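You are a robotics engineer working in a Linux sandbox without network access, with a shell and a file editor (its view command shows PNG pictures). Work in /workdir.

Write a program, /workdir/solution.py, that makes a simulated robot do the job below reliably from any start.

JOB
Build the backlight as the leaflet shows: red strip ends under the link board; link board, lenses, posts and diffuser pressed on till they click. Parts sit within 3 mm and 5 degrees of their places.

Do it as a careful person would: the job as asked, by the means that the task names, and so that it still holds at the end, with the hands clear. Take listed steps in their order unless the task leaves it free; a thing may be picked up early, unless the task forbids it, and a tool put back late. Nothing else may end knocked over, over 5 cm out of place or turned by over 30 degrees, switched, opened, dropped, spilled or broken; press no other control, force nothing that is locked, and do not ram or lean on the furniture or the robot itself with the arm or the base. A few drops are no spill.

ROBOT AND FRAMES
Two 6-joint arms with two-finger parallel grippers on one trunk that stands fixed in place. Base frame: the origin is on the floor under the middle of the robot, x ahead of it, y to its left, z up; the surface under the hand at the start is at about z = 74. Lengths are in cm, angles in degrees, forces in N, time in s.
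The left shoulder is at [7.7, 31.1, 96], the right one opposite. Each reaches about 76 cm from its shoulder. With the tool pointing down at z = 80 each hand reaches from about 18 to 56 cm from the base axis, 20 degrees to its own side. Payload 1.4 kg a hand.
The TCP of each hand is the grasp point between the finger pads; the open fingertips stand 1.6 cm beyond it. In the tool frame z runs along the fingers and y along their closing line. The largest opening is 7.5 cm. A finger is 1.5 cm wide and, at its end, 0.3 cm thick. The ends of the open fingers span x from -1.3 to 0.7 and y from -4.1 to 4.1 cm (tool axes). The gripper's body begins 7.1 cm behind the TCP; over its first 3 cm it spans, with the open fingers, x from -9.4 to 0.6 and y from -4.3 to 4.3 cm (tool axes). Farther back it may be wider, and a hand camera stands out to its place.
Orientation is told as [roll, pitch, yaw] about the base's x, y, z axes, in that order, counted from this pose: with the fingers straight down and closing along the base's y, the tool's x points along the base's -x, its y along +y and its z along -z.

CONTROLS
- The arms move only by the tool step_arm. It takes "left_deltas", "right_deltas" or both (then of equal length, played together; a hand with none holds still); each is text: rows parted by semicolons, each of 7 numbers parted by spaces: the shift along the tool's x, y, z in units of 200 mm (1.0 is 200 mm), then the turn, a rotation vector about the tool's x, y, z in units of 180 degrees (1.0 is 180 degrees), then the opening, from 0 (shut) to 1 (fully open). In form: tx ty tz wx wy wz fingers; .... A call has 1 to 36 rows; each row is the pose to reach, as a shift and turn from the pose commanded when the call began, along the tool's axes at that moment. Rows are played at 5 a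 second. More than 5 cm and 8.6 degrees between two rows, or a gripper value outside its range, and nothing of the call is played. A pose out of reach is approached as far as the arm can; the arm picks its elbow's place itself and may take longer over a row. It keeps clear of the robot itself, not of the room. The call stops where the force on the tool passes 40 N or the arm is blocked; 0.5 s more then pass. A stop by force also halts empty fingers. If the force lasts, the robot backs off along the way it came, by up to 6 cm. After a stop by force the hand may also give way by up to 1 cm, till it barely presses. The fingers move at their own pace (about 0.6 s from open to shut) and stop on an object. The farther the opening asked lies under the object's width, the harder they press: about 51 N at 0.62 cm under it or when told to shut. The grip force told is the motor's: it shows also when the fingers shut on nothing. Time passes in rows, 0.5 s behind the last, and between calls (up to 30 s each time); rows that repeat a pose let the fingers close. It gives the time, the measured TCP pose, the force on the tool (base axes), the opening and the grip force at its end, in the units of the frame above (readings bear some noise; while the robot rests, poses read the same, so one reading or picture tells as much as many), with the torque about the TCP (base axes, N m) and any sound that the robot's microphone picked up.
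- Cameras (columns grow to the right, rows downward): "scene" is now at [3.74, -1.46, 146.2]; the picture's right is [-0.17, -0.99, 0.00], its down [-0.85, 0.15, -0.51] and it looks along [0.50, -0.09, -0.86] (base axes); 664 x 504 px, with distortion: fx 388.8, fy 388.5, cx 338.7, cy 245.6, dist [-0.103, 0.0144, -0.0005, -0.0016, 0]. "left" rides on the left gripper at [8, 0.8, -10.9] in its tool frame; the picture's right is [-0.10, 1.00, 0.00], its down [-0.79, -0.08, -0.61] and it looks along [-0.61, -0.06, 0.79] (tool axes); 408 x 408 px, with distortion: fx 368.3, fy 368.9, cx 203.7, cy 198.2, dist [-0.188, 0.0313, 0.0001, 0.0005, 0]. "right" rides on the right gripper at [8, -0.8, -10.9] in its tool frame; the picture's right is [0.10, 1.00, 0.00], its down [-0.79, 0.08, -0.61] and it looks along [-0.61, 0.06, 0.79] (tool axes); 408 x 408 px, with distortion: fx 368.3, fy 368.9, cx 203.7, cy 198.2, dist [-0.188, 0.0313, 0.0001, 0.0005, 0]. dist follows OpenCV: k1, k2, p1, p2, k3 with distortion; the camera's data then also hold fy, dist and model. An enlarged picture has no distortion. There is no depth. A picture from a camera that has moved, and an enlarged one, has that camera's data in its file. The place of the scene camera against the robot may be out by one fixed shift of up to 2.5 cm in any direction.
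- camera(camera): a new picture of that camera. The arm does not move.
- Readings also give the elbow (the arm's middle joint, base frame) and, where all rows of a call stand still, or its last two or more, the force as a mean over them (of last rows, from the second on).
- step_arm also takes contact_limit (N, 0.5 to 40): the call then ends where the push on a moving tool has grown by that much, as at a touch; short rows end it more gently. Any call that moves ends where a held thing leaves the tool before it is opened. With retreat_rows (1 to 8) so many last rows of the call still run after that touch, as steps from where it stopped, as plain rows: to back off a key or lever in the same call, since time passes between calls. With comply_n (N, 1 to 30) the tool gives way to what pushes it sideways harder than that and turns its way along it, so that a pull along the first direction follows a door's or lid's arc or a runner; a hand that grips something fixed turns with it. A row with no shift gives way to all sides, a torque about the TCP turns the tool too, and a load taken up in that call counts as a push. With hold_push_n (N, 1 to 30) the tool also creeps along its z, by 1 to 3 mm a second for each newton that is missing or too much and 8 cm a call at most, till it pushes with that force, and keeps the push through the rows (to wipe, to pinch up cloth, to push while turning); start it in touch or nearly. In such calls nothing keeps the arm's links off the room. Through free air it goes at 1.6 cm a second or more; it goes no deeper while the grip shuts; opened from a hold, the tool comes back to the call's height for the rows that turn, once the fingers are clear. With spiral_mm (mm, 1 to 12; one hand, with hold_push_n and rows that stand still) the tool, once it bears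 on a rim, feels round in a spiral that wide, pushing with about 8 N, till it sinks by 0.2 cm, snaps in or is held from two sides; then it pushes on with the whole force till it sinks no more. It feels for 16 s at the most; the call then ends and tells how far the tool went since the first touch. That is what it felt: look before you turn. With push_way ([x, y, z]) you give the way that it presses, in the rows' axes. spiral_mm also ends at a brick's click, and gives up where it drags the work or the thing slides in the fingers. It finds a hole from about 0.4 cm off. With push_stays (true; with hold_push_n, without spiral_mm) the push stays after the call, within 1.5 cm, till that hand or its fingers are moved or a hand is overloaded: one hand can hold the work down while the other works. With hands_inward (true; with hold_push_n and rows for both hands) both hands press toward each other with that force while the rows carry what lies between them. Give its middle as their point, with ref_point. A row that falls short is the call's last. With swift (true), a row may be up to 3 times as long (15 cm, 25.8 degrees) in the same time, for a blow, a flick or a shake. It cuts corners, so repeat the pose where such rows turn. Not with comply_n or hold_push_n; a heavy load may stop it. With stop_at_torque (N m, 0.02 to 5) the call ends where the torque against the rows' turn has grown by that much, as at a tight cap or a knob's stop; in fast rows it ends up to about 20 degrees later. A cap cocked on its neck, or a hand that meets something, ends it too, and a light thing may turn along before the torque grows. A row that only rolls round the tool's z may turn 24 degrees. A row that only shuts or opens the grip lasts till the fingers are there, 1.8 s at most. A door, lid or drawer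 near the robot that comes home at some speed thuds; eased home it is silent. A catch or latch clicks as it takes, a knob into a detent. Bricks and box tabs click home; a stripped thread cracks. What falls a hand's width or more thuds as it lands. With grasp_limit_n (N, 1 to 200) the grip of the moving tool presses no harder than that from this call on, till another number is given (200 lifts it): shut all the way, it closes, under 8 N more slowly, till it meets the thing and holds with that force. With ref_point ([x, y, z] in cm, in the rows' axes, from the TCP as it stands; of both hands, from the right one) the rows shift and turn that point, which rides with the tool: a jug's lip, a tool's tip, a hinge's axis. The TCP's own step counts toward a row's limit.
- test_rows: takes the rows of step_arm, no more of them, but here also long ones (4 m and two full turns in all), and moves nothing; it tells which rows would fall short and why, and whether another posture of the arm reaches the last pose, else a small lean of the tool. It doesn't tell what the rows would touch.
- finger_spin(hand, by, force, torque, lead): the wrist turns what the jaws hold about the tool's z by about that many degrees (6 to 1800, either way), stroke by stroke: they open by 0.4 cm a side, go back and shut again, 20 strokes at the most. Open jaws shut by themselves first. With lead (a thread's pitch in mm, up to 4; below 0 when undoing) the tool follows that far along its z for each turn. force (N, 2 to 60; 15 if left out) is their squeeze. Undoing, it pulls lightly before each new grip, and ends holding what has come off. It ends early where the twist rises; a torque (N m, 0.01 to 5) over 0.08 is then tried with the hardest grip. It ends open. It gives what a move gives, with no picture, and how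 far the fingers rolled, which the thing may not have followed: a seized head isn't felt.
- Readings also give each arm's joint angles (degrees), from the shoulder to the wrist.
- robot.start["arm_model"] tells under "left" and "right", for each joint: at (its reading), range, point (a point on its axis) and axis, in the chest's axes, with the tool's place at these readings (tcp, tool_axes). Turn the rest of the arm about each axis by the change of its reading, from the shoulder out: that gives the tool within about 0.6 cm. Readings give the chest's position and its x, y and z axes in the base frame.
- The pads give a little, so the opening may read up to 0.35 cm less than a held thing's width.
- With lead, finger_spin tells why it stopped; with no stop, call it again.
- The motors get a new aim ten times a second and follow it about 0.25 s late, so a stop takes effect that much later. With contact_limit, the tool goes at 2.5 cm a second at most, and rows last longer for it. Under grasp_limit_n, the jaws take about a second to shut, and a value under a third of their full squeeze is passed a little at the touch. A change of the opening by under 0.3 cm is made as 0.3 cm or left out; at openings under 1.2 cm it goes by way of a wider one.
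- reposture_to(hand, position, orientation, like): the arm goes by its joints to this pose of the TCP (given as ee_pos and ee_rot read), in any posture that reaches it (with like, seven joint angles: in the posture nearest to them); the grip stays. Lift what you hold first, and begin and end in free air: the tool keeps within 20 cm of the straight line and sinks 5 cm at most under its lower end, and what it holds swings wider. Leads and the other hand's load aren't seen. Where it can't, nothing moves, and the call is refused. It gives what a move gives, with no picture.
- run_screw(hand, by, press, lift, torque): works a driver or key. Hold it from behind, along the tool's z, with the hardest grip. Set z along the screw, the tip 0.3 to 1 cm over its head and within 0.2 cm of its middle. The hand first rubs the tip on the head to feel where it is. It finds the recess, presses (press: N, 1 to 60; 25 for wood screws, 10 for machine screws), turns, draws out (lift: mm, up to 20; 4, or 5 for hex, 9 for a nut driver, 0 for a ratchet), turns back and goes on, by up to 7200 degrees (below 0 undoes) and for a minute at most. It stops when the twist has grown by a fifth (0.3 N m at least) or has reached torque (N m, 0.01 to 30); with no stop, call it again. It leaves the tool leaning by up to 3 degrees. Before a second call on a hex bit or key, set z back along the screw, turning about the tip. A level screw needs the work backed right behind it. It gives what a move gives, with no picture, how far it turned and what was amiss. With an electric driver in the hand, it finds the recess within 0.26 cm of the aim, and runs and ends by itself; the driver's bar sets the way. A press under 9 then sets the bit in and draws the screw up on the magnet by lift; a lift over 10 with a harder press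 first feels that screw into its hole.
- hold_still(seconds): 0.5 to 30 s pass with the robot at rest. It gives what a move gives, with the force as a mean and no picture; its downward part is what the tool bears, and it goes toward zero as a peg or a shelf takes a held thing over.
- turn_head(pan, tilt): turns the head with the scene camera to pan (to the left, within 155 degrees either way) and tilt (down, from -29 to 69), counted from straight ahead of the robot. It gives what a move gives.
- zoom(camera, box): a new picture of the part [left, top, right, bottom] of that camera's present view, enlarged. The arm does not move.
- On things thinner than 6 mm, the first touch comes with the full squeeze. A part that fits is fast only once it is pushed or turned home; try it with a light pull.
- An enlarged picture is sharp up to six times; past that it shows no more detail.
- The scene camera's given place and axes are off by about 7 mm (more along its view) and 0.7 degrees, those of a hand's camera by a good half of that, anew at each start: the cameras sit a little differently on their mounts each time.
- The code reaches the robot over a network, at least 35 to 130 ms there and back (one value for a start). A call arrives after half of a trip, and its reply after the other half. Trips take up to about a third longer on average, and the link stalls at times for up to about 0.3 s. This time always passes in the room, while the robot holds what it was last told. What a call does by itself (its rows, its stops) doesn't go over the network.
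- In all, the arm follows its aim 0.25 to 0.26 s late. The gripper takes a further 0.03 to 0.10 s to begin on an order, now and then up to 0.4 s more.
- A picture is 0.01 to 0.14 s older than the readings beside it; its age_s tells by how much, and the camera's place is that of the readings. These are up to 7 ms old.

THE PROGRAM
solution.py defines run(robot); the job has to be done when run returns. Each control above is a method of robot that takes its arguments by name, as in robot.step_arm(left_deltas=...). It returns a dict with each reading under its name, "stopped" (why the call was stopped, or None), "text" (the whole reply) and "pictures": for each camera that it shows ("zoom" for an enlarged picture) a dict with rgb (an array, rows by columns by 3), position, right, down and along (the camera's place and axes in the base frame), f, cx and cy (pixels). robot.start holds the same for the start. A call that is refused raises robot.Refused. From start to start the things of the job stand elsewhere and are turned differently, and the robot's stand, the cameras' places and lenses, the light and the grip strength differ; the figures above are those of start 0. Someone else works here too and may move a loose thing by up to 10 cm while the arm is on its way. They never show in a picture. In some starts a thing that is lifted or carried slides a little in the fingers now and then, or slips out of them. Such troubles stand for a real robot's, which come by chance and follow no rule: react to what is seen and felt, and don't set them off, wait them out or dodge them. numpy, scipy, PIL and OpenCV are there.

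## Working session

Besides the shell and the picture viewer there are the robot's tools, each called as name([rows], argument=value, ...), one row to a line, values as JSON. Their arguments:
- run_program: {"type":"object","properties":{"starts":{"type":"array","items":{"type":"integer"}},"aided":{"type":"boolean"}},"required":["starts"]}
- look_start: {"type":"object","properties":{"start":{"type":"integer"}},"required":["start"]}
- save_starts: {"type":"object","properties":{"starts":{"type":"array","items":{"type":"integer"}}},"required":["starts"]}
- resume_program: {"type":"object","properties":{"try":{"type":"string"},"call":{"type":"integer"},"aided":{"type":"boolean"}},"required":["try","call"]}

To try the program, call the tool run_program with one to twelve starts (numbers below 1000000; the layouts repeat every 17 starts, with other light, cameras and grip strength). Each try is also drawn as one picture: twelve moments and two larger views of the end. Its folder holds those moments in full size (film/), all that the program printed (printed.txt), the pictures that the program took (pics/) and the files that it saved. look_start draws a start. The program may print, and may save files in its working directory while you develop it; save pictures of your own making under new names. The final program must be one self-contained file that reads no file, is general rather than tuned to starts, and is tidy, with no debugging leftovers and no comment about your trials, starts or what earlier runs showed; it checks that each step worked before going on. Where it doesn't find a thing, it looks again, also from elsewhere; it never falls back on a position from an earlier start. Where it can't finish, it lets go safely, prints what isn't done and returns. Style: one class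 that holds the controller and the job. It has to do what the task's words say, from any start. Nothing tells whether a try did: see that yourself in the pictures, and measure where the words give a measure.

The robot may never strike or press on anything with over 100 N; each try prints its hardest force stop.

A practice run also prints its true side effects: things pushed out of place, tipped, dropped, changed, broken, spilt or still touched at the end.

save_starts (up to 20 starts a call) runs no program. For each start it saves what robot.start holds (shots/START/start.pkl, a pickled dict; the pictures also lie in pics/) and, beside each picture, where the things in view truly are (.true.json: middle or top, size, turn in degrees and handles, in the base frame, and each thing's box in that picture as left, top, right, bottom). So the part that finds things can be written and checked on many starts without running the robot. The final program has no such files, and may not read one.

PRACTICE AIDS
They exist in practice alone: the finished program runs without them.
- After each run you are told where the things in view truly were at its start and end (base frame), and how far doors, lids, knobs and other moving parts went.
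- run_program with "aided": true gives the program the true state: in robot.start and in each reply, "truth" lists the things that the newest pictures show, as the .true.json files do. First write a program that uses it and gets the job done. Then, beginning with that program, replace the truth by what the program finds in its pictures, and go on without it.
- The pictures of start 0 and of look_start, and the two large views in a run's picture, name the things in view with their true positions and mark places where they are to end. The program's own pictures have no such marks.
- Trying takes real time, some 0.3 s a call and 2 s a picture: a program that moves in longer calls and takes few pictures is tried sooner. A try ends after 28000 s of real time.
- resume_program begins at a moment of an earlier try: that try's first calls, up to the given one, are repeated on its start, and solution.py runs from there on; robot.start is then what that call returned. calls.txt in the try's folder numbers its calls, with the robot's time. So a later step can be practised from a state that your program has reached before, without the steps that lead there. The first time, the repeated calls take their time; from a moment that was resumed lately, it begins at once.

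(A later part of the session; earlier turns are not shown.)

run_program(starts=[119,120,121,122,123,124,125,126,127,128,129,130], aided=false)

```text
start 119: the program ran to its end; ended at 1031 s after 703 calls; force stops 0; side effects: none; picture: runs/034_start119/film.png
truly, at the start (base frame, cm): backlight pan middle [42.7, -17.6, 75.6], turned -15.0 degrees; light strip middle [32.3, 11.0, 75.6], turned -90.0 degrees; light strip middle [37.7, 11.0, 75.6], turned -90.0 degrees; link board middle [70.8, 15.1, 74.5], turned 36.0 degrees; frosted lens middle [57.1, 23.9, 75.0], turned 65.0 degrees; frosted lens middle [37.7, 31.3, 74.5], turned -84.0 degrees; frosted lens middle [44.7, 30.5, 74.5], turned -111.0 degrees; frosted lens middle [33.2, -3.1, 74.5], turned 101.0 degrees; frosted lens middle [50.4, 14.7, 75.1], turned -47.0 degrees; frosted lens middle [65.1, 3.8, 74.5], turned -104.0 degrees; frosted lens middle [43.8, 14.0, 74.5], turned 173.0 degrees; frosted lens middle [61.7, -8.0, 74.5], turned 40.0 degrees; support post middle [36.4, 27.5, 74.6], turned -21.0 degrees; support post middle [50.2, 27.4, 74.6], turned -57.0 degrees; support post middle [43.4, 8.8, 74.6], turned 104.0 degrees; framed diffuser middle [43.4, -49.9, 75.0], turned -121.0 degrees
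truly, at the end (base frame, cm): backlight pan middle [42.6, -17.6, 75.6], turned -15.0 degrees; light strip middle [43.7, -13.5, 75.4], turned -16.0 degrees; light strip middle [41.5, -21.6, 75.4], turned -15.0 degrees; link board middle [32.2, -14.7, 76.3], turned 165.0 degrees; frosted lens middle [40.7, -21.4, 75.8], turned -158.0 degrees; frosted lens middle [35.7, -20.0, 75.8], turned -170.0 degrees; frosted lens middle [37.9, -11.9, 75.8], turned 85.0 degrees; frosted lens middle [50.8, -24.1, 75.8], turned -164.0 degrees; frosted lens middle [47.9, -14.7, 75.8], turned 172.0 degrees; frosted lens middle [52.9, -16.1, 75.8], turned 40.0 degrees; support post middle [50.9, -19.8, 75.8], turned -139.0 degrees; support post middle [37.8, -16.3, 75.8], turned -38.0 degrees; framed diffuser middle [42.6, -17.6, 77.4], turned -15.0 degrees; strip rest middle [35.0, 11.0, 74.6], turned -90.0 degrees
 855 s  the left arm stopped: stopped in row 6 (left hand): the held thing left the tool; the commanded pose is now the measured one
1031 s  the backlight is built

start 120: the program ran to its end; ended at 760 s after 579 calls; force stops 0; side effects: none; picture: runs/034_start120/film.png
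truly, at the start (base frame, cm): backlight pan middle [45.2, -3.9, 75.6], turned -17.0 degrees; light strip middle [26.1, 5.5, 75.0], turned -85.0 degrees; light strip middle [21.7, 22.2, 74.4], turned -91.0 degrees; link board middle [38.6, 20.2, 74.8], turned -178.0 degrees; frosted lens middle [39.7, 45.3, 74.5], turned -127.0 degrees; frosted lens middle [58.2, 42.4, 74.5], turned -2.0 degrees; frosted lens middle [45.2, 11.1, 74.5], turned -94.0 degrees; frosted lens middle [37.1, 11.7, 74.5], turned 3.0 degrees; frosted lens middle [58.8, 12.5, 74.5], turned 85.0 degrees; frosted lens middle [65.1, 31.2, 74.5], turned 143.0 degrees; frosted lens middle [66.2, 26.7, 74.5], turned 110.0 degrees; frosted lens middle [32.3, 12.0, 74.5], turned -155.0 degrees; support post middle [61.5, 26.3, 74.6], turned 52.0 degrees; support post middle [37.5, 27.3, 74.6], turned -104.0 degrees; support post middle [60.3, 18.3, 74.6], turned 42.0 degrees; framed diffuser middle [50.0, -42.8, 75.0], turned 93.0 degrees
truly, at the end (base frame, cm): backlight pan middle [45.2, -4.0, 75.6], turned -18.0 degrees; light strip middle [46.5, 0.0, 75.4], turned -18.0 degrees; link board middle [34.9, -0.7, 76.3], turned -18.0 degrees; frosted lens middle [45.7, 0.3, 75.8], turned -13.0 degrees; frosted lens middle [40.8, 1.9, 75.8], turned -159.0 degrees; support post middle [53.4, -6.6, 75.8], turned -19.0 degrees; framed diffuser middle [45.2, -4.0, 77.4], turned 162.0 degrees; strip rest middle [30.0, 26.0, 74.6], turned -90.0 degrees; parts board middle [47.5, 26.0, 74.3], turned -90.0 degrees
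 444 s  the left arm stopped: stopped in row 8 (left hand): the arm was blocked; the commanded pose is now the measured one
 628 s  the post has turned in the fingers
 676 s  the right arm stopped: stopped in row 7 (right hand): the arm was blocked; the commanded pose is now the measured one
 760 s  the backlight is built

start 121: the program ran to its end; ended at 1157 s after 764 calls; force stops 0; side effects: none; picture: runs/034_start121/film.png
truly, at the start (base frame, cm): backlight pan middle [42.7, -14.2, 75.6], turned -95.0 degrees; light strip middle [25.1, -6.6, 74.4], turned 103.0 degrees; light strip middle [29.1, 30.5, 75.6], turned -81.0 degrees; link board middle [70.6, 16.6, 74.5], turned 96.0 degrees; frosted lens middle [54.6, 12.8, 75.1], turned -127.0 degrees; frosted lens middle [21.1, 15.7, 74.5], turned -80.0 degrees; frosted lens middle [53.6, 3.3, 74.5], turned 176.0 degrees; frosted lens middle [60.4, 17.8, 74.5], turned 51.0 degrees; frosted lens middle [37.5, 15.8, 74.5], turned 113.0 degrees; frosted lens middle [49.9, 3.7, 74.5], turned -6.0 degrees; frosted lens middle [67.1, 24.4, 74.5], turned -153.0 degrees; frosted lens middle [65.5, 36.7, 74.5], turned 152.0 degrees; support post middle [31.9, 6.1, 74.6], turned -52.0 degrees; support post middle [35.7, 40.9, 74.6], turned 113.0 degrees; support post middle [52.6, 39.4, 74.6], turned -73.0 degrees; framed diffuser middle [45.6, -53.3, 75.0], turned 152.0 degrees
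truly, at the end (base frame, cm): backlight pan middle [42.1, -10.8, 75.6], turned -97.0 degrees; light strip middle [46.2, -11.3, 75.4], turned -97.0 degrees; light strip middle [37.9, -10.3, 75.4], turned -97.0 degrees; link board middle [43.3, -0.1, 76.3], turned -96.0 degrees; frosted lens middle [38.6, -4.4, 75.8], turned -162.0 degrees; frosted lens middle [45.7, -15.7, 75.8], turned -57.0 degrees; frosted lens middle [45.1, -20.9, 75.8], turned 139.0 degrees; frosted lens middle [38.0, -9.6, 75.8], turned -2.0 degrees; frosted lens middle [36.8, -19.9, 75.8], turned 109.0 degrees; frosted lens middle [37.4, -14.7, 75.8], turned 85.0 degrees; support post middle [42.7, -5.8, 75.8], turned 17.0 degrees; support post middle [41.1, -19.3, 75.8], turned 75.0 degrees; support post middle [41.9, -12.6, 75.8], turned 16.0 degrees; framed diffuser middle [42.1, -10.8, 77.4], turned -97.0 degrees; strip rest middle [30.0, 21.0, 74.6], turned -90.0 degrees; parts board middle [47.5, 21.0, 74.3], turned -90.0 degrees
 638 s  the left arm stopped: stopped in row 14 (left hand): the held thing left the tool; the commanded pose is now the measured one
 786 s  the post does not lie as it did
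 950 s  the right arm does not follow its aim
1157 s  the backlight is built

start 122: the program ran to its end; ended at 1009 s after 706 calls; force stops 0; side effects: none; picture: runs/034_start122/film.png
truly, at the start (base frame, cm): backlight pan middle [41.6, -15.7, 75.6], turned -122.0 degrees; light strip middle [20.8, 13.4, 75.1], turned 87.0 degrees; light strip middle [27.7, 16.0, 75.6], turned -90.0 degrees; link board middle [21.3, -13.4, 74.5], turned -23.0 degrees; frosted lens middle [49.6, 5.9, 75.1], turned -19.0 degrees; frosted lens middle [41.3, 33.8, 74.5], turned -28.0 degrees; frosted lens middle [45.3, 12.1, 75.1], turned 62.0 degrees; frosted lens middle [61.1, 15.6, 74.5], turned 55.0 degrees; frosted lens middle [43.8, 19.0, 75.1], turned -133.0 degrees; frosted lens middle [33.6, 32.4, 74.5], turned 12.0 degrees; frosted lens middle [54.6, 18.9, 74.5], turned 58.0 degrees; frosted lens middle [58.2, 28.7, 74.5], turned -80.0 degrees; support post middle [41.5, 11.4, 75.2], turned 162.0 degrees; support post middle [51.7, 31.2, 74.6], turned 175.0 degrees; support post middle [60.3, 23.4, 74.6], turned 170.0 degrees; framed diffuser middle [39.7, -54.3, 75.0], turned 102.0 degrees
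truly, at the end (base frame, cm): backlight pan middle [41.3, -15.9, 75.6], turned -123.0 degrees; light strip middle [37.8, -13.6, 75.4], turned -123.0 degrees; light strip middle [44.8, -18.2, 75.4], turned -123.0 degrees; frosted lens middle [32.6, -21.6, 75.8], turned 7.0 degrees; frosted lens middle [41.1, -8.5, 75.8], turned -165.0 degrees; frosted lens middle [35.4, -17.3, 75.8], turned 10.0 degrees; frosted lens middle [38.2, -12.9, 75.8], turned -142.0 degrees; support post middle [40.3, -17.4, 75.8], turned 77.0 degrees; support post middle [36.7, -23.1, 75.8], turned 1.0 degrees; framed diffuser middle [41.3, -15.9, 77.4], turned -123.0 degrees; strip rest middle [25.0, 16.1, 74.6], turned -90.0 degrees; parts board middle [42.6, 16.0, 74.3], turned -90.0 degrees
 140 s  the strip came down beside its place
1009 s  the backlight is built

start 123: the program ran to its end; ended at 922 s after 656 calls; force stops 0; side effects: none; picture: runs/034_start123/film.png
truly, at the start (base frame, cm): backlight pan middle [41.1, -9.6, 75.6], turned 92.0 degrees; light strip middle [34.6, 35.7, 75.6], turned -87.0 degrees; light strip middle [42.4, 25.2, 74.4], turned 95.0 degrees; link board middle [60.2, 2.5, 74.5], turned 88.0 degrees; frosted lens middle [55.7, 41.3, 74.5], turned 27.0 degrees; frosted lens middle [47.3, 45.3, 74.5], turned -82.0 degrees; frosted lens middle [54.6, 7.8, 74.5], turned 43.0 degrees; frosted lens middle [39.9, 8.7, 74.5], turned -152.0 degrees; frosted lens middle [64.6, 9.1, 74.5], turned -121.0 degrees; frosted lens middle [47.0, 17.5, 75.1], turned 179.0 degrees; frosted lens middle [30.5, 12.5, 74.5], turned 120.0 degrees; frosted lens middle [45.6, 9.8, 74.5], turned 164.0 degrees; support post middle [54.6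, 31.1, 75.2], turned 6.0 degrees; support post middle [29.5, 7.5, 74.6], turned 137.0 degrees; support post middle [69.4, 33.3, 74.6], turned -94.0 degrees; framed diffuser middle [50.6, -38.0, 75.0], turned -8.0 degrees
truly, at the end (base frame, cm): backlight pan middle [41.0, -9.6, 75.6], turned 92.0 degrees; light strip middle [36.8, -9.7, 75.4], turned 92.0 degrees; light strip middle [45.1, -9.4, 75.4], turned 92.0 degrees; link board middle [41.4, -20.4, 76.3], turned -88.0 degrees; frosted lens middle [36.4, -0.2, 75.8], turned -155.0 degrees; frosted lens middle [44.9, -5.0, 75.8], turned 30.0 degrees; frosted lens middle [37.0, -15.7, 75.8], turned 180.0 degrees; frosted lens middle [44.7, 0.2, 75.8], turned -144.0 degrees; frosted lens middle [36.6, -5.4, 75.8], turned 107.0 degrees; frosted lens middle [36.8, -10.5, 75.8], turned 137.0 degrees; support post middle [40.9, -7.8, 75.8], turned 28.0 degrees; support post middle [41.1, -14.6, 75.8], turned -35.0 degrees; support post middle [40.6, -1.0, 75.8], turned 76.0 degrees; framed diffuser middle [41.0, -9.6, 77.4], turned 92.0 degrees; strip rest middle [34.3, 27.4, 74.6], turned -90.0 degrees; parts board middle [52.5, 26.0, 74.3], turned -90.0 degrees
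 192 s  the board does not lie as it did
 518 s  the lens came down beside its place
 528 s  the lens has turned in the fingers
 922 s  the backlight is built

start 124: the program ran to its end; ended at 946 s after 638 calls; force stops 0; side effects: none; picture: runs/034_start124/film.png
truly, at the start (base frame, cm): backlight pan middle [38.2, -7.8, 75.6], turned -91.0 degrees; light strip middle [19.6, 19.0, 75.6], turned -89.0 degrees; light strip middle [25.0, 19.1, 75.6], turned -89.0 degrees; link board middle [51.0, 17.7, 75.0], turned 80.0 degrees; frosted lens middle [53.0, 23.6, 74.5], turned -76.0 degrees; frosted lens middle [25.5, 1.6, 74.5], turned -151.0 degrees; frosted lens middle [54.7, -5.1, 74.5], turned -29.0 degrees; frosted lens middle [24.3, -9.3, 74.5], turned 10.0 degrees; frosted lens middle [49.8, 1.3, 74.5], turned 169.0 degrees; frosted lens middle [32.0, 25.7, 74.5], turned -161.0 degrees; frosted lens middle [32.0, 12.8, 74.5], turned 8.0 degrees; frosted lens middle [58.8, 33.2, 74.5], turned 128.0 degrees; support post middle [30.0, 34.8, 74.6], turned 22.0 degrees; support post middle [36.1, 6.5, 74.6], turned -88.0 degrees; support post middle [46.3, 39.3, 74.6], turned 77.0 degrees; framed diffuser middle [37.6, -40.7, 75.0], turned -177.0 degrees
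truly, at the end (base frame, cm): backlight pan middle [38.1, -7.8, 75.6], turned -91.0 degrees; light strip middle [33.9, -7.7, 75.4], turned -91.0 degrees; light strip middle [42.3, -7.9, 75.4], turned -91.0 degrees; link board middle [38.3, 3.0, 76.3], turned 89.0 degrees; frosted lens middle [33.9, -6.9, 75.8], turned -107.0 degrees; frosted lens middle [42.4, -7.1, 75.8], turned -152.0 degrees; frosted lens middle [33.7, -17.3, 75.8], turned -15.0 degrees; frosted lens middle [42.5, -1.9, 75.8], turned -22.0 degrees; frosted lens middle [42.1, -17.5, 75.8], turned 153.0 degrees; frosted lens middle [34.1, -1.7, 75.8], turned 152.0 degrees; frosted lens middle [42.2, -12.3, 75.8], turned -23.0 degrees; frosted lens middle [33.8, -12.1, 75.8], turned 51.0 degrees; support post middle [38.2, -2.8, 75.8], turned -33.0 degrees; support post middle [39.8, 6.5, 74.6], turned -101.0 degrees; support post middle [38.1, -9.6, 75.8], turned -136.0 degrees; framed diffuser middle [37.6, -40.7, 75.0], turned -177.0 degrees
 176 s  the left arm stopped: stopped in row 4 (left hand): the arm was blocked (hand on something outside); the commanded pose is now the measured one
 177 s  the board did not click
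 528 s  the post does not lie as it did
 805 s  no post can be reached
 813 s  no post can be reached
 822 s  no post can be reached
 836 s  no post can be reached
 843 s  no post can be reached
 852 s  no post can be reached
 859 s  no post can be reached
 873 s  no post can be reached
 882 s  no post can be reached
 889 s  no post can be reached
 896 s  no post can be reached
 911 s  no post can be reached
 918 s  no post can be reached
 933 s  no post can be reached
 937 s  gave up on a post
 946 s  not done: post, diffuser, the diffuser's click

start 125: the program ran to its end; ended at 769 s after 568 calls; force stops 0; side effects: none; picture: runs/034_start125/film.png
truly, at the start (base frame, cm): backlight pan middle [30.5, -11.7, 75.6], turned 83.0 degrees; light strip middle [21.4, 28.3, 75.6], turned -79.0 degrees; light strip middle [27.4, 17.9, 75.6], turned -93.0 degrees; link board middle [47.1, -5.9, 74.5], turned -21.0 degrees; frosted lens middle [46.3, 6.4, 74.5], turned 166.0 degrees; frosted lens middle [34.0, 34.5, 74.5], turned -87.0 degrees; frosted lens middle [44.2, 37.4, 74.5], turned 128.0 degrees; frosted lens middle [55.5, 35.5, 74.5], turned -146.0 degrees; frosted lens middle [49.8, 31.9, 75.1], turned 12.0 degrees; frosted lens middle [37.7, 40.9, 74.5], turned -165.0 degrees; frosted lens middle [60.3, 28.1, 74.5], turned -130.0 degrees; frosted lens middle [33.5, 27.8, 74.5], turned 80.0 degrees; support post middle [32.9, 12.8, 74.6], turned 82.0 degrees; support post middle [43.7, 26.8, 75.2], turned -156.0 degrees; support post middle [40.0, 30.9, 75.2], turned -106.0 degrees; framed diffuser middle [48.8, -46.9, 75.0], turned 61.0 degrees
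truly, at the end (base frame, cm): backlight pan middle [30.3, -11.4, 75.6], turned 84.0 degrees; light strip middle [34.5, -11.8, 75.4], turned 84.0 degrees; link board middle [29.2, -22.1, 76.3], turned -96.0 degrees; support post middle [31.2, -2.8, 75.8], turned 111.0 degrees; framed diffuser middle [30.3, -11.4, 77.4], turned -96.0 degrees; strip rest middle [24.7, 18.1, 74.6], turned -93.0 degrees; parts board middle [42.4, 21.4, 74.3], turned -91.0 degrees
 769 s  the backlight is built

start 126: the program ran to its end; ended at 1033 s after 702 calls; force stops 0; side effects: none; picture: runs/034_start126/film.png
truly, at the start (base frame, cm): backlight pan middle [46.8, -10.6, 75.6], turned -80.0 degrees; light strip middle [25.3, 31.0, 74.9], turned 99.0 degrees; light strip middle [32.0, 24.3, 75.6], turned -97.0 degrees; link board middle [45.7, 26.9, 75.1], turned 23.0 degrees; frosted lens middle [58.4, 7.1, 74.5], turned 75.0 degrees; frosted lens middle [46.2, 17.9, 75.1], turned 36.0 degrees; frosted lens middle [55.8, 44.2, 74.5], turned 122.0 degrees; frosted lens middle [28.8, -9.2, 74.5], turned 160.0 degrees; frosted lens middle [46.3, 36.5, 74.5], turned 113.0 degrees; frosted lens middle [40.4, 38.3, 74.5], turned -176.0 degrees; frosted lens middle [71.1, 19.4, 74.5], turned -155.0 degrees; frosted lens middle [32.8, 5.2, 74.5], turned 167.0 degrees; support post middle [38.0, 18.9, 75.2], turned -94.0 degrees; support post middle [25.9, 0.1, 74.6], turned 11.0 degrees; support post middle [62.2, 32.7, 74.6], turned -83.0 degrees; framed diffuser middle [47.4, -45.3, 75.0], turned 85.0 degrees
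truly, at the end (base frame, cm): backlight pan middle [46.6, -10.6, 75.6], turned -80.0 degrees; light strip middle [42.5, -11.3, 75.4], turned -81.0 degrees; light strip middle [50.7, -9.9, 75.4], turned -81.0 degrees; link board middle [44.8, 0.0, 76.3], turned 100.0 degrees; frosted lens middle [41.5, -5.4, 75.8], turned 1.0 degrees; frosted lens middle [49.7, -4.0, 75.8], turned 146.0 degrees; support post middle [45.7, -5.7, 75.8], turned 84.0 degrees; support post middle [48.1, -19.1, 75.8], turned 41.0 degrees; framed diffuser middle [46.6, -10.6, 77.4], turned 100.0 degrees; strip rest middle [29.3, 24.7, 74.6], turned -98.0 degrees; parts board middle [45.4, 20.5, 74.3], turned -94.0 degrees
1033 s  the backlight is built

start 127: the program ran to its end; ended at 1192 s after 774 calls; force stops 0; side effects: none; picture: runs/034_start127/film.png
truly, at the start (base frame, cm): backlight pan middle [46.5, -20.1, 75.6], turned 5.0 degrees; light strip middle [29.3, 15.8, 75.4], turned -91.0 degrees; light strip middle [23.8, 16.3, 74.9], turned -94.0 degrees; link board middle [51.0, 6.8, 75.1], turned 18.0 degrees; frosted lens middle [41.3, 19.7, 74.9], turned 10.0 degrees; frosted lens middle [49.0, 18.2, 75.1], turned 86.0 degrees; frosted lens middle [23.2, -16.4, 74.5], turned -60.0 degrees; frosted lens middle [49.4, 29.9, 74.5], turned -95.0 degrees; frosted lens middle [55.2, 18.1, 75.1], turned -116.0 degrees; frosted lens middle [35.4, 29.6, 74.5], turned -122.0 degrees; frosted lens middle [37.7, 12.8, 74.5], turned -11.0 degrees; frosted lens middle [42.1, 34.5, 74.5], turned 80.0 degrees; support post middle [57.4, 6.3, 74.7], turned 45.0 degrees; support post middle [62.9, 15.0, 74.6], turned 33.0 degrees; support post middle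 [68.1, 24.4, 74.6], turned -31.0 degrees; framed diffuser middle [53.1, -54.3, 75.0], turned -110.0 degrees
truly, at the end (base frame, cm): backlight pan middle [46.4, -20.0, 75.6], turned 5.0 degrees; light strip middle [46.1, -15.9, 75.4], turned 5.0 degrees; link board middle [35.7, -21.0, 76.3], turned 5.0 degrees; frosted lens middle [40.1, -16.3, 75.8], turned -70.0 degrees; frosted lens middle [45.3, -15.9, 75.8], turned -52.0 degrees; support post middle [55.0, -19.3, 75.8], turned 7.0 degrees; framed diffuser middle [46.4, -20.0, 77.4], turned 5.0 degrees; strip rest middle [29.9, 11.1, 74.6], turned -94.0 degrees
  68 s  the strip does not lie as it did
 105 s  the fingers missed the strip
1192 s  the backlight is built

start 128: the program ran to its end; ended at 934 s after 660 calls; force stops 0; side effects: none; picture: runs/034_start128/film.png
truly, at the start (base frame, cm): backlight pan middle [44.7, -23.7, 75.6], turned -91.0 degrees; light strip middle [37.1, 6.6, 75.3], turned 96.0 degrees; light strip middle [46.1, 29.8, 74.4], turned 175.0 degrees; link board middle [29.4, -19.7, 74.5], turned -11.0 degrees; frosted lens middle [48.1, 0.6, 75.1], turned 178.0 degrees; frosted lens middle [32.3, -9.8, 74.5], turned -53.0 degrees; frosted lens middle [44.4, 20.4, 75.1], turned -79.0 degrees; frosted lens middle [54.1, -7.2, 74.5], turned -29.0 degrees; frosted lens middle [53.7, 23.6, 74.9], turned -74.0 degrees; frosted lens middle [65.2, 7.2, 74.5], turned -83.0 degrees; frosted lens middle [64.6, -13.5, 74.5], turned 158.0 degrees; frosted lens middle [27.0, 13.6, 74.5], turned 16.0 degrees; support post middle [72.5, 17.2, 74.6], turned 39.0 degrees; support post middle [44.4, -2.2, 74.8], turned -105.0 degrees; support post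 middle [59.3, -16.2, 74.6], turned 152.0 degrees; framed diffuser middle [53.1, -54.0, 75.0], turned -86.0 degrees
truly, at the end (base frame, cm): backlight pan middle [44.5, -23.8, 75.6], turned -91.0 degrees; light strip middle [48.7, -23.8, 75.4], turned -92.0 degrees; light strip middle [40.4, -23.6, 75.4], turned -91.0 degrees; link board middle [44.8, -13.0, 76.3], turned -92.0 degrees; frosted lens middle [48.8, -23.0, 75.8], turned 147.0 degrees; frosted lens middle [48.9, -17.8, 75.8], turned -85.0 degrees; frosted lens middle [40.1, -33.2, 75.8], turned 171.0 degrees; support post middle [44.3, -32.4, 75.8], turned -110.0 degrees; support post middle [44.6, -18.8, 75.8], turned 7.0 degrees; framed diffuser middle [44.5, -23.8, 77.4], turned 89.0 degrees; strip rest middle [35.0, 11.0, 74.6], turned -90.0 degrees
 934 s  the backlight is built

start 129: the program ran to its end; ended at 1117 s after 747 calls; force stops 0; side effects: none; picture: runs/034_start129/film.png
truly, at the start (base frame, cm): backlight pan middle [41.2, -19.4, 75.6], turned 1.0 degrees; light strip middle [35.0, 21.3, 75.6], turned -88.0 degrees; light strip middle [40.6, 21.4, 75.6], turned -81.0 degrees; link board middle [61.2, 14.3, 75.0], turned -118.0 degrees; frosted lens middle [46.1, 23.9, 75.1], turned 12.0 degrees; frosted lens middle [63.0, 0.6, 74.5], turned 4.0 degrees; frosted lens middle [76.3, 15.0, 74.5], turned -72.0 degrees; frosted lens middle [48.1, 9.2, 75.1], turned 64.0 degrees; frosted lens middle [41.7, 3.0, 74.5], turned 165.0 degrees; frosted lens middle [47.3, 39.8, 74.5], turned -1.0 degrees; frosted lens middle [29.4, 36.8, 74.5], turned 44.0 degrees; support post middle [28.3, 18.9, 74.6], turned -70.0 degrees; support post middle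 [48.4, -4.8, 74.6], turned -1.0 degrees; support post middle [72.6, 27.0, 74.6], turned -130.0 degrees; framed diffuser middle [50.5, -52.9, 75.0], turned -22.0 degrees; strip rest middle [37.7, 21.4, 74.6], turned -88.0 degrees
truly, at the end (base frame, cm): backlight pan middle [41.1, -19.5, 75.6], turned 1.0 degrees; light strip middle [41.0, -15.2, 75.4], turned 2.0 degrees; frosted lens middle [35.0, -15.4, 75.8], turned 167.0 degrees; frosted lens middle [40.2, -15.3, 75.8], turned -59.0 degrees; support post middle [36.1, -19.6, 75.8], turned -69.0 degrees; support post middle [49.7, -19.2, 75.8], turned -34.0 degrees; framed diffuser middle [41.1, -19.5, 77.4], turned 2.0 degrees; strip rest middle [37.7, 21.4, 74.6], turned -88.0 degrees; parts board middle [52.7, 21.1, 74.3], turned -89.0 degrees
 214 s  the board does not lie as it did
 222 s  the board does not lie as it did
1117 s  the backlight is built

start 130: the program ran to its end; ended at 816 s after 594 calls; force stops 0; side effects: none; picture: runs/034_start130/film.png
truly, at the start (base frame, cm): backlight pan middle [40.4, -13.5, 75.6], turned -86.0 degrees; light strip middle [21.3, 9.4, 75.4], turned 78.0 degrees; light strip middle [28.2, 21.4, 75.6], turned -89.0 degrees; link board middle [21.9, -21.3, 74.5], turned 48.0 degrees; frosted lens middle [52.8, 5.8, 74.5], turned 149.0 degrees; frosted lens middle [34.9, 4.1, 74.5], turned 86.0 degrees; frosted lens middle [33.5, 15.7, 74.5], turned 70.0 degrees; frosted lens middle [49.8, 17.3, 75.1], turned -35.0 degrees; frosted lens middle [42.4, 40.2, 74.5], turned 48.0 degrees; frosted lens middle [53.2, -4.5, 74.5], turned 39.0 degrees; frosted lens middle [41.2, 25.0, 75.1], turned -135.0 degrees; frosted lens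 middle [32.3, 41.1, 74.5], turned -100.0 degrees; support post middle [61.7, 37.8, 74.6], turned 10.0 degrees; support post middle [36.5, 20.2, 75.2], turned 138.0 degrees; support post middle [54.3, 13.7, 74.6], turned -142.0 degrees; framed diffuser middle [43.9, -44.9, 75.0], turned -90.0 degrees
truly, at the end (base frame, cm): backlight pan middle [40.3, -13.6, 75.6], turned -86.0 degrees; light strip middle [36.1, -13.8, 75.4], turned -86.0 degrees; light strip middle [44.5, -13.3, 75.4], turned -86.0 degrees; link board middle [39.5, -2.8, 76.3], turned 94.0 degrees; frosted lens middle [45.3, -22.8, 75.8], turned 124.0 degrees; frosted lens middle [44.9, -17.6, 75.8], turned 59.0 degrees; frosted lens middle [36.1, -13.0, 75.8], turned -77.0 degrees; frosted lens middle [35.7, -7.9, 75.8], turned -171.0 degrees; support post middle [40.0, -8.6, 75.8], turned 27.0 degrees; support post middle [40.5, -15.4, 75.8], turned 102.0 degrees; support post middle [41.0, -22.2, 75.8], turned -73.0 degrees; framed diffuser middle [40.3, -13.6, 77.4], turned 94.0 degrees; strip rest middle [25.5, 21.4, 74.6], turned -89.0 degrees; parts board middle [42.5, 21.0, 74.3], turned -90.0 degrees
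 816 s  the backlight is built
```

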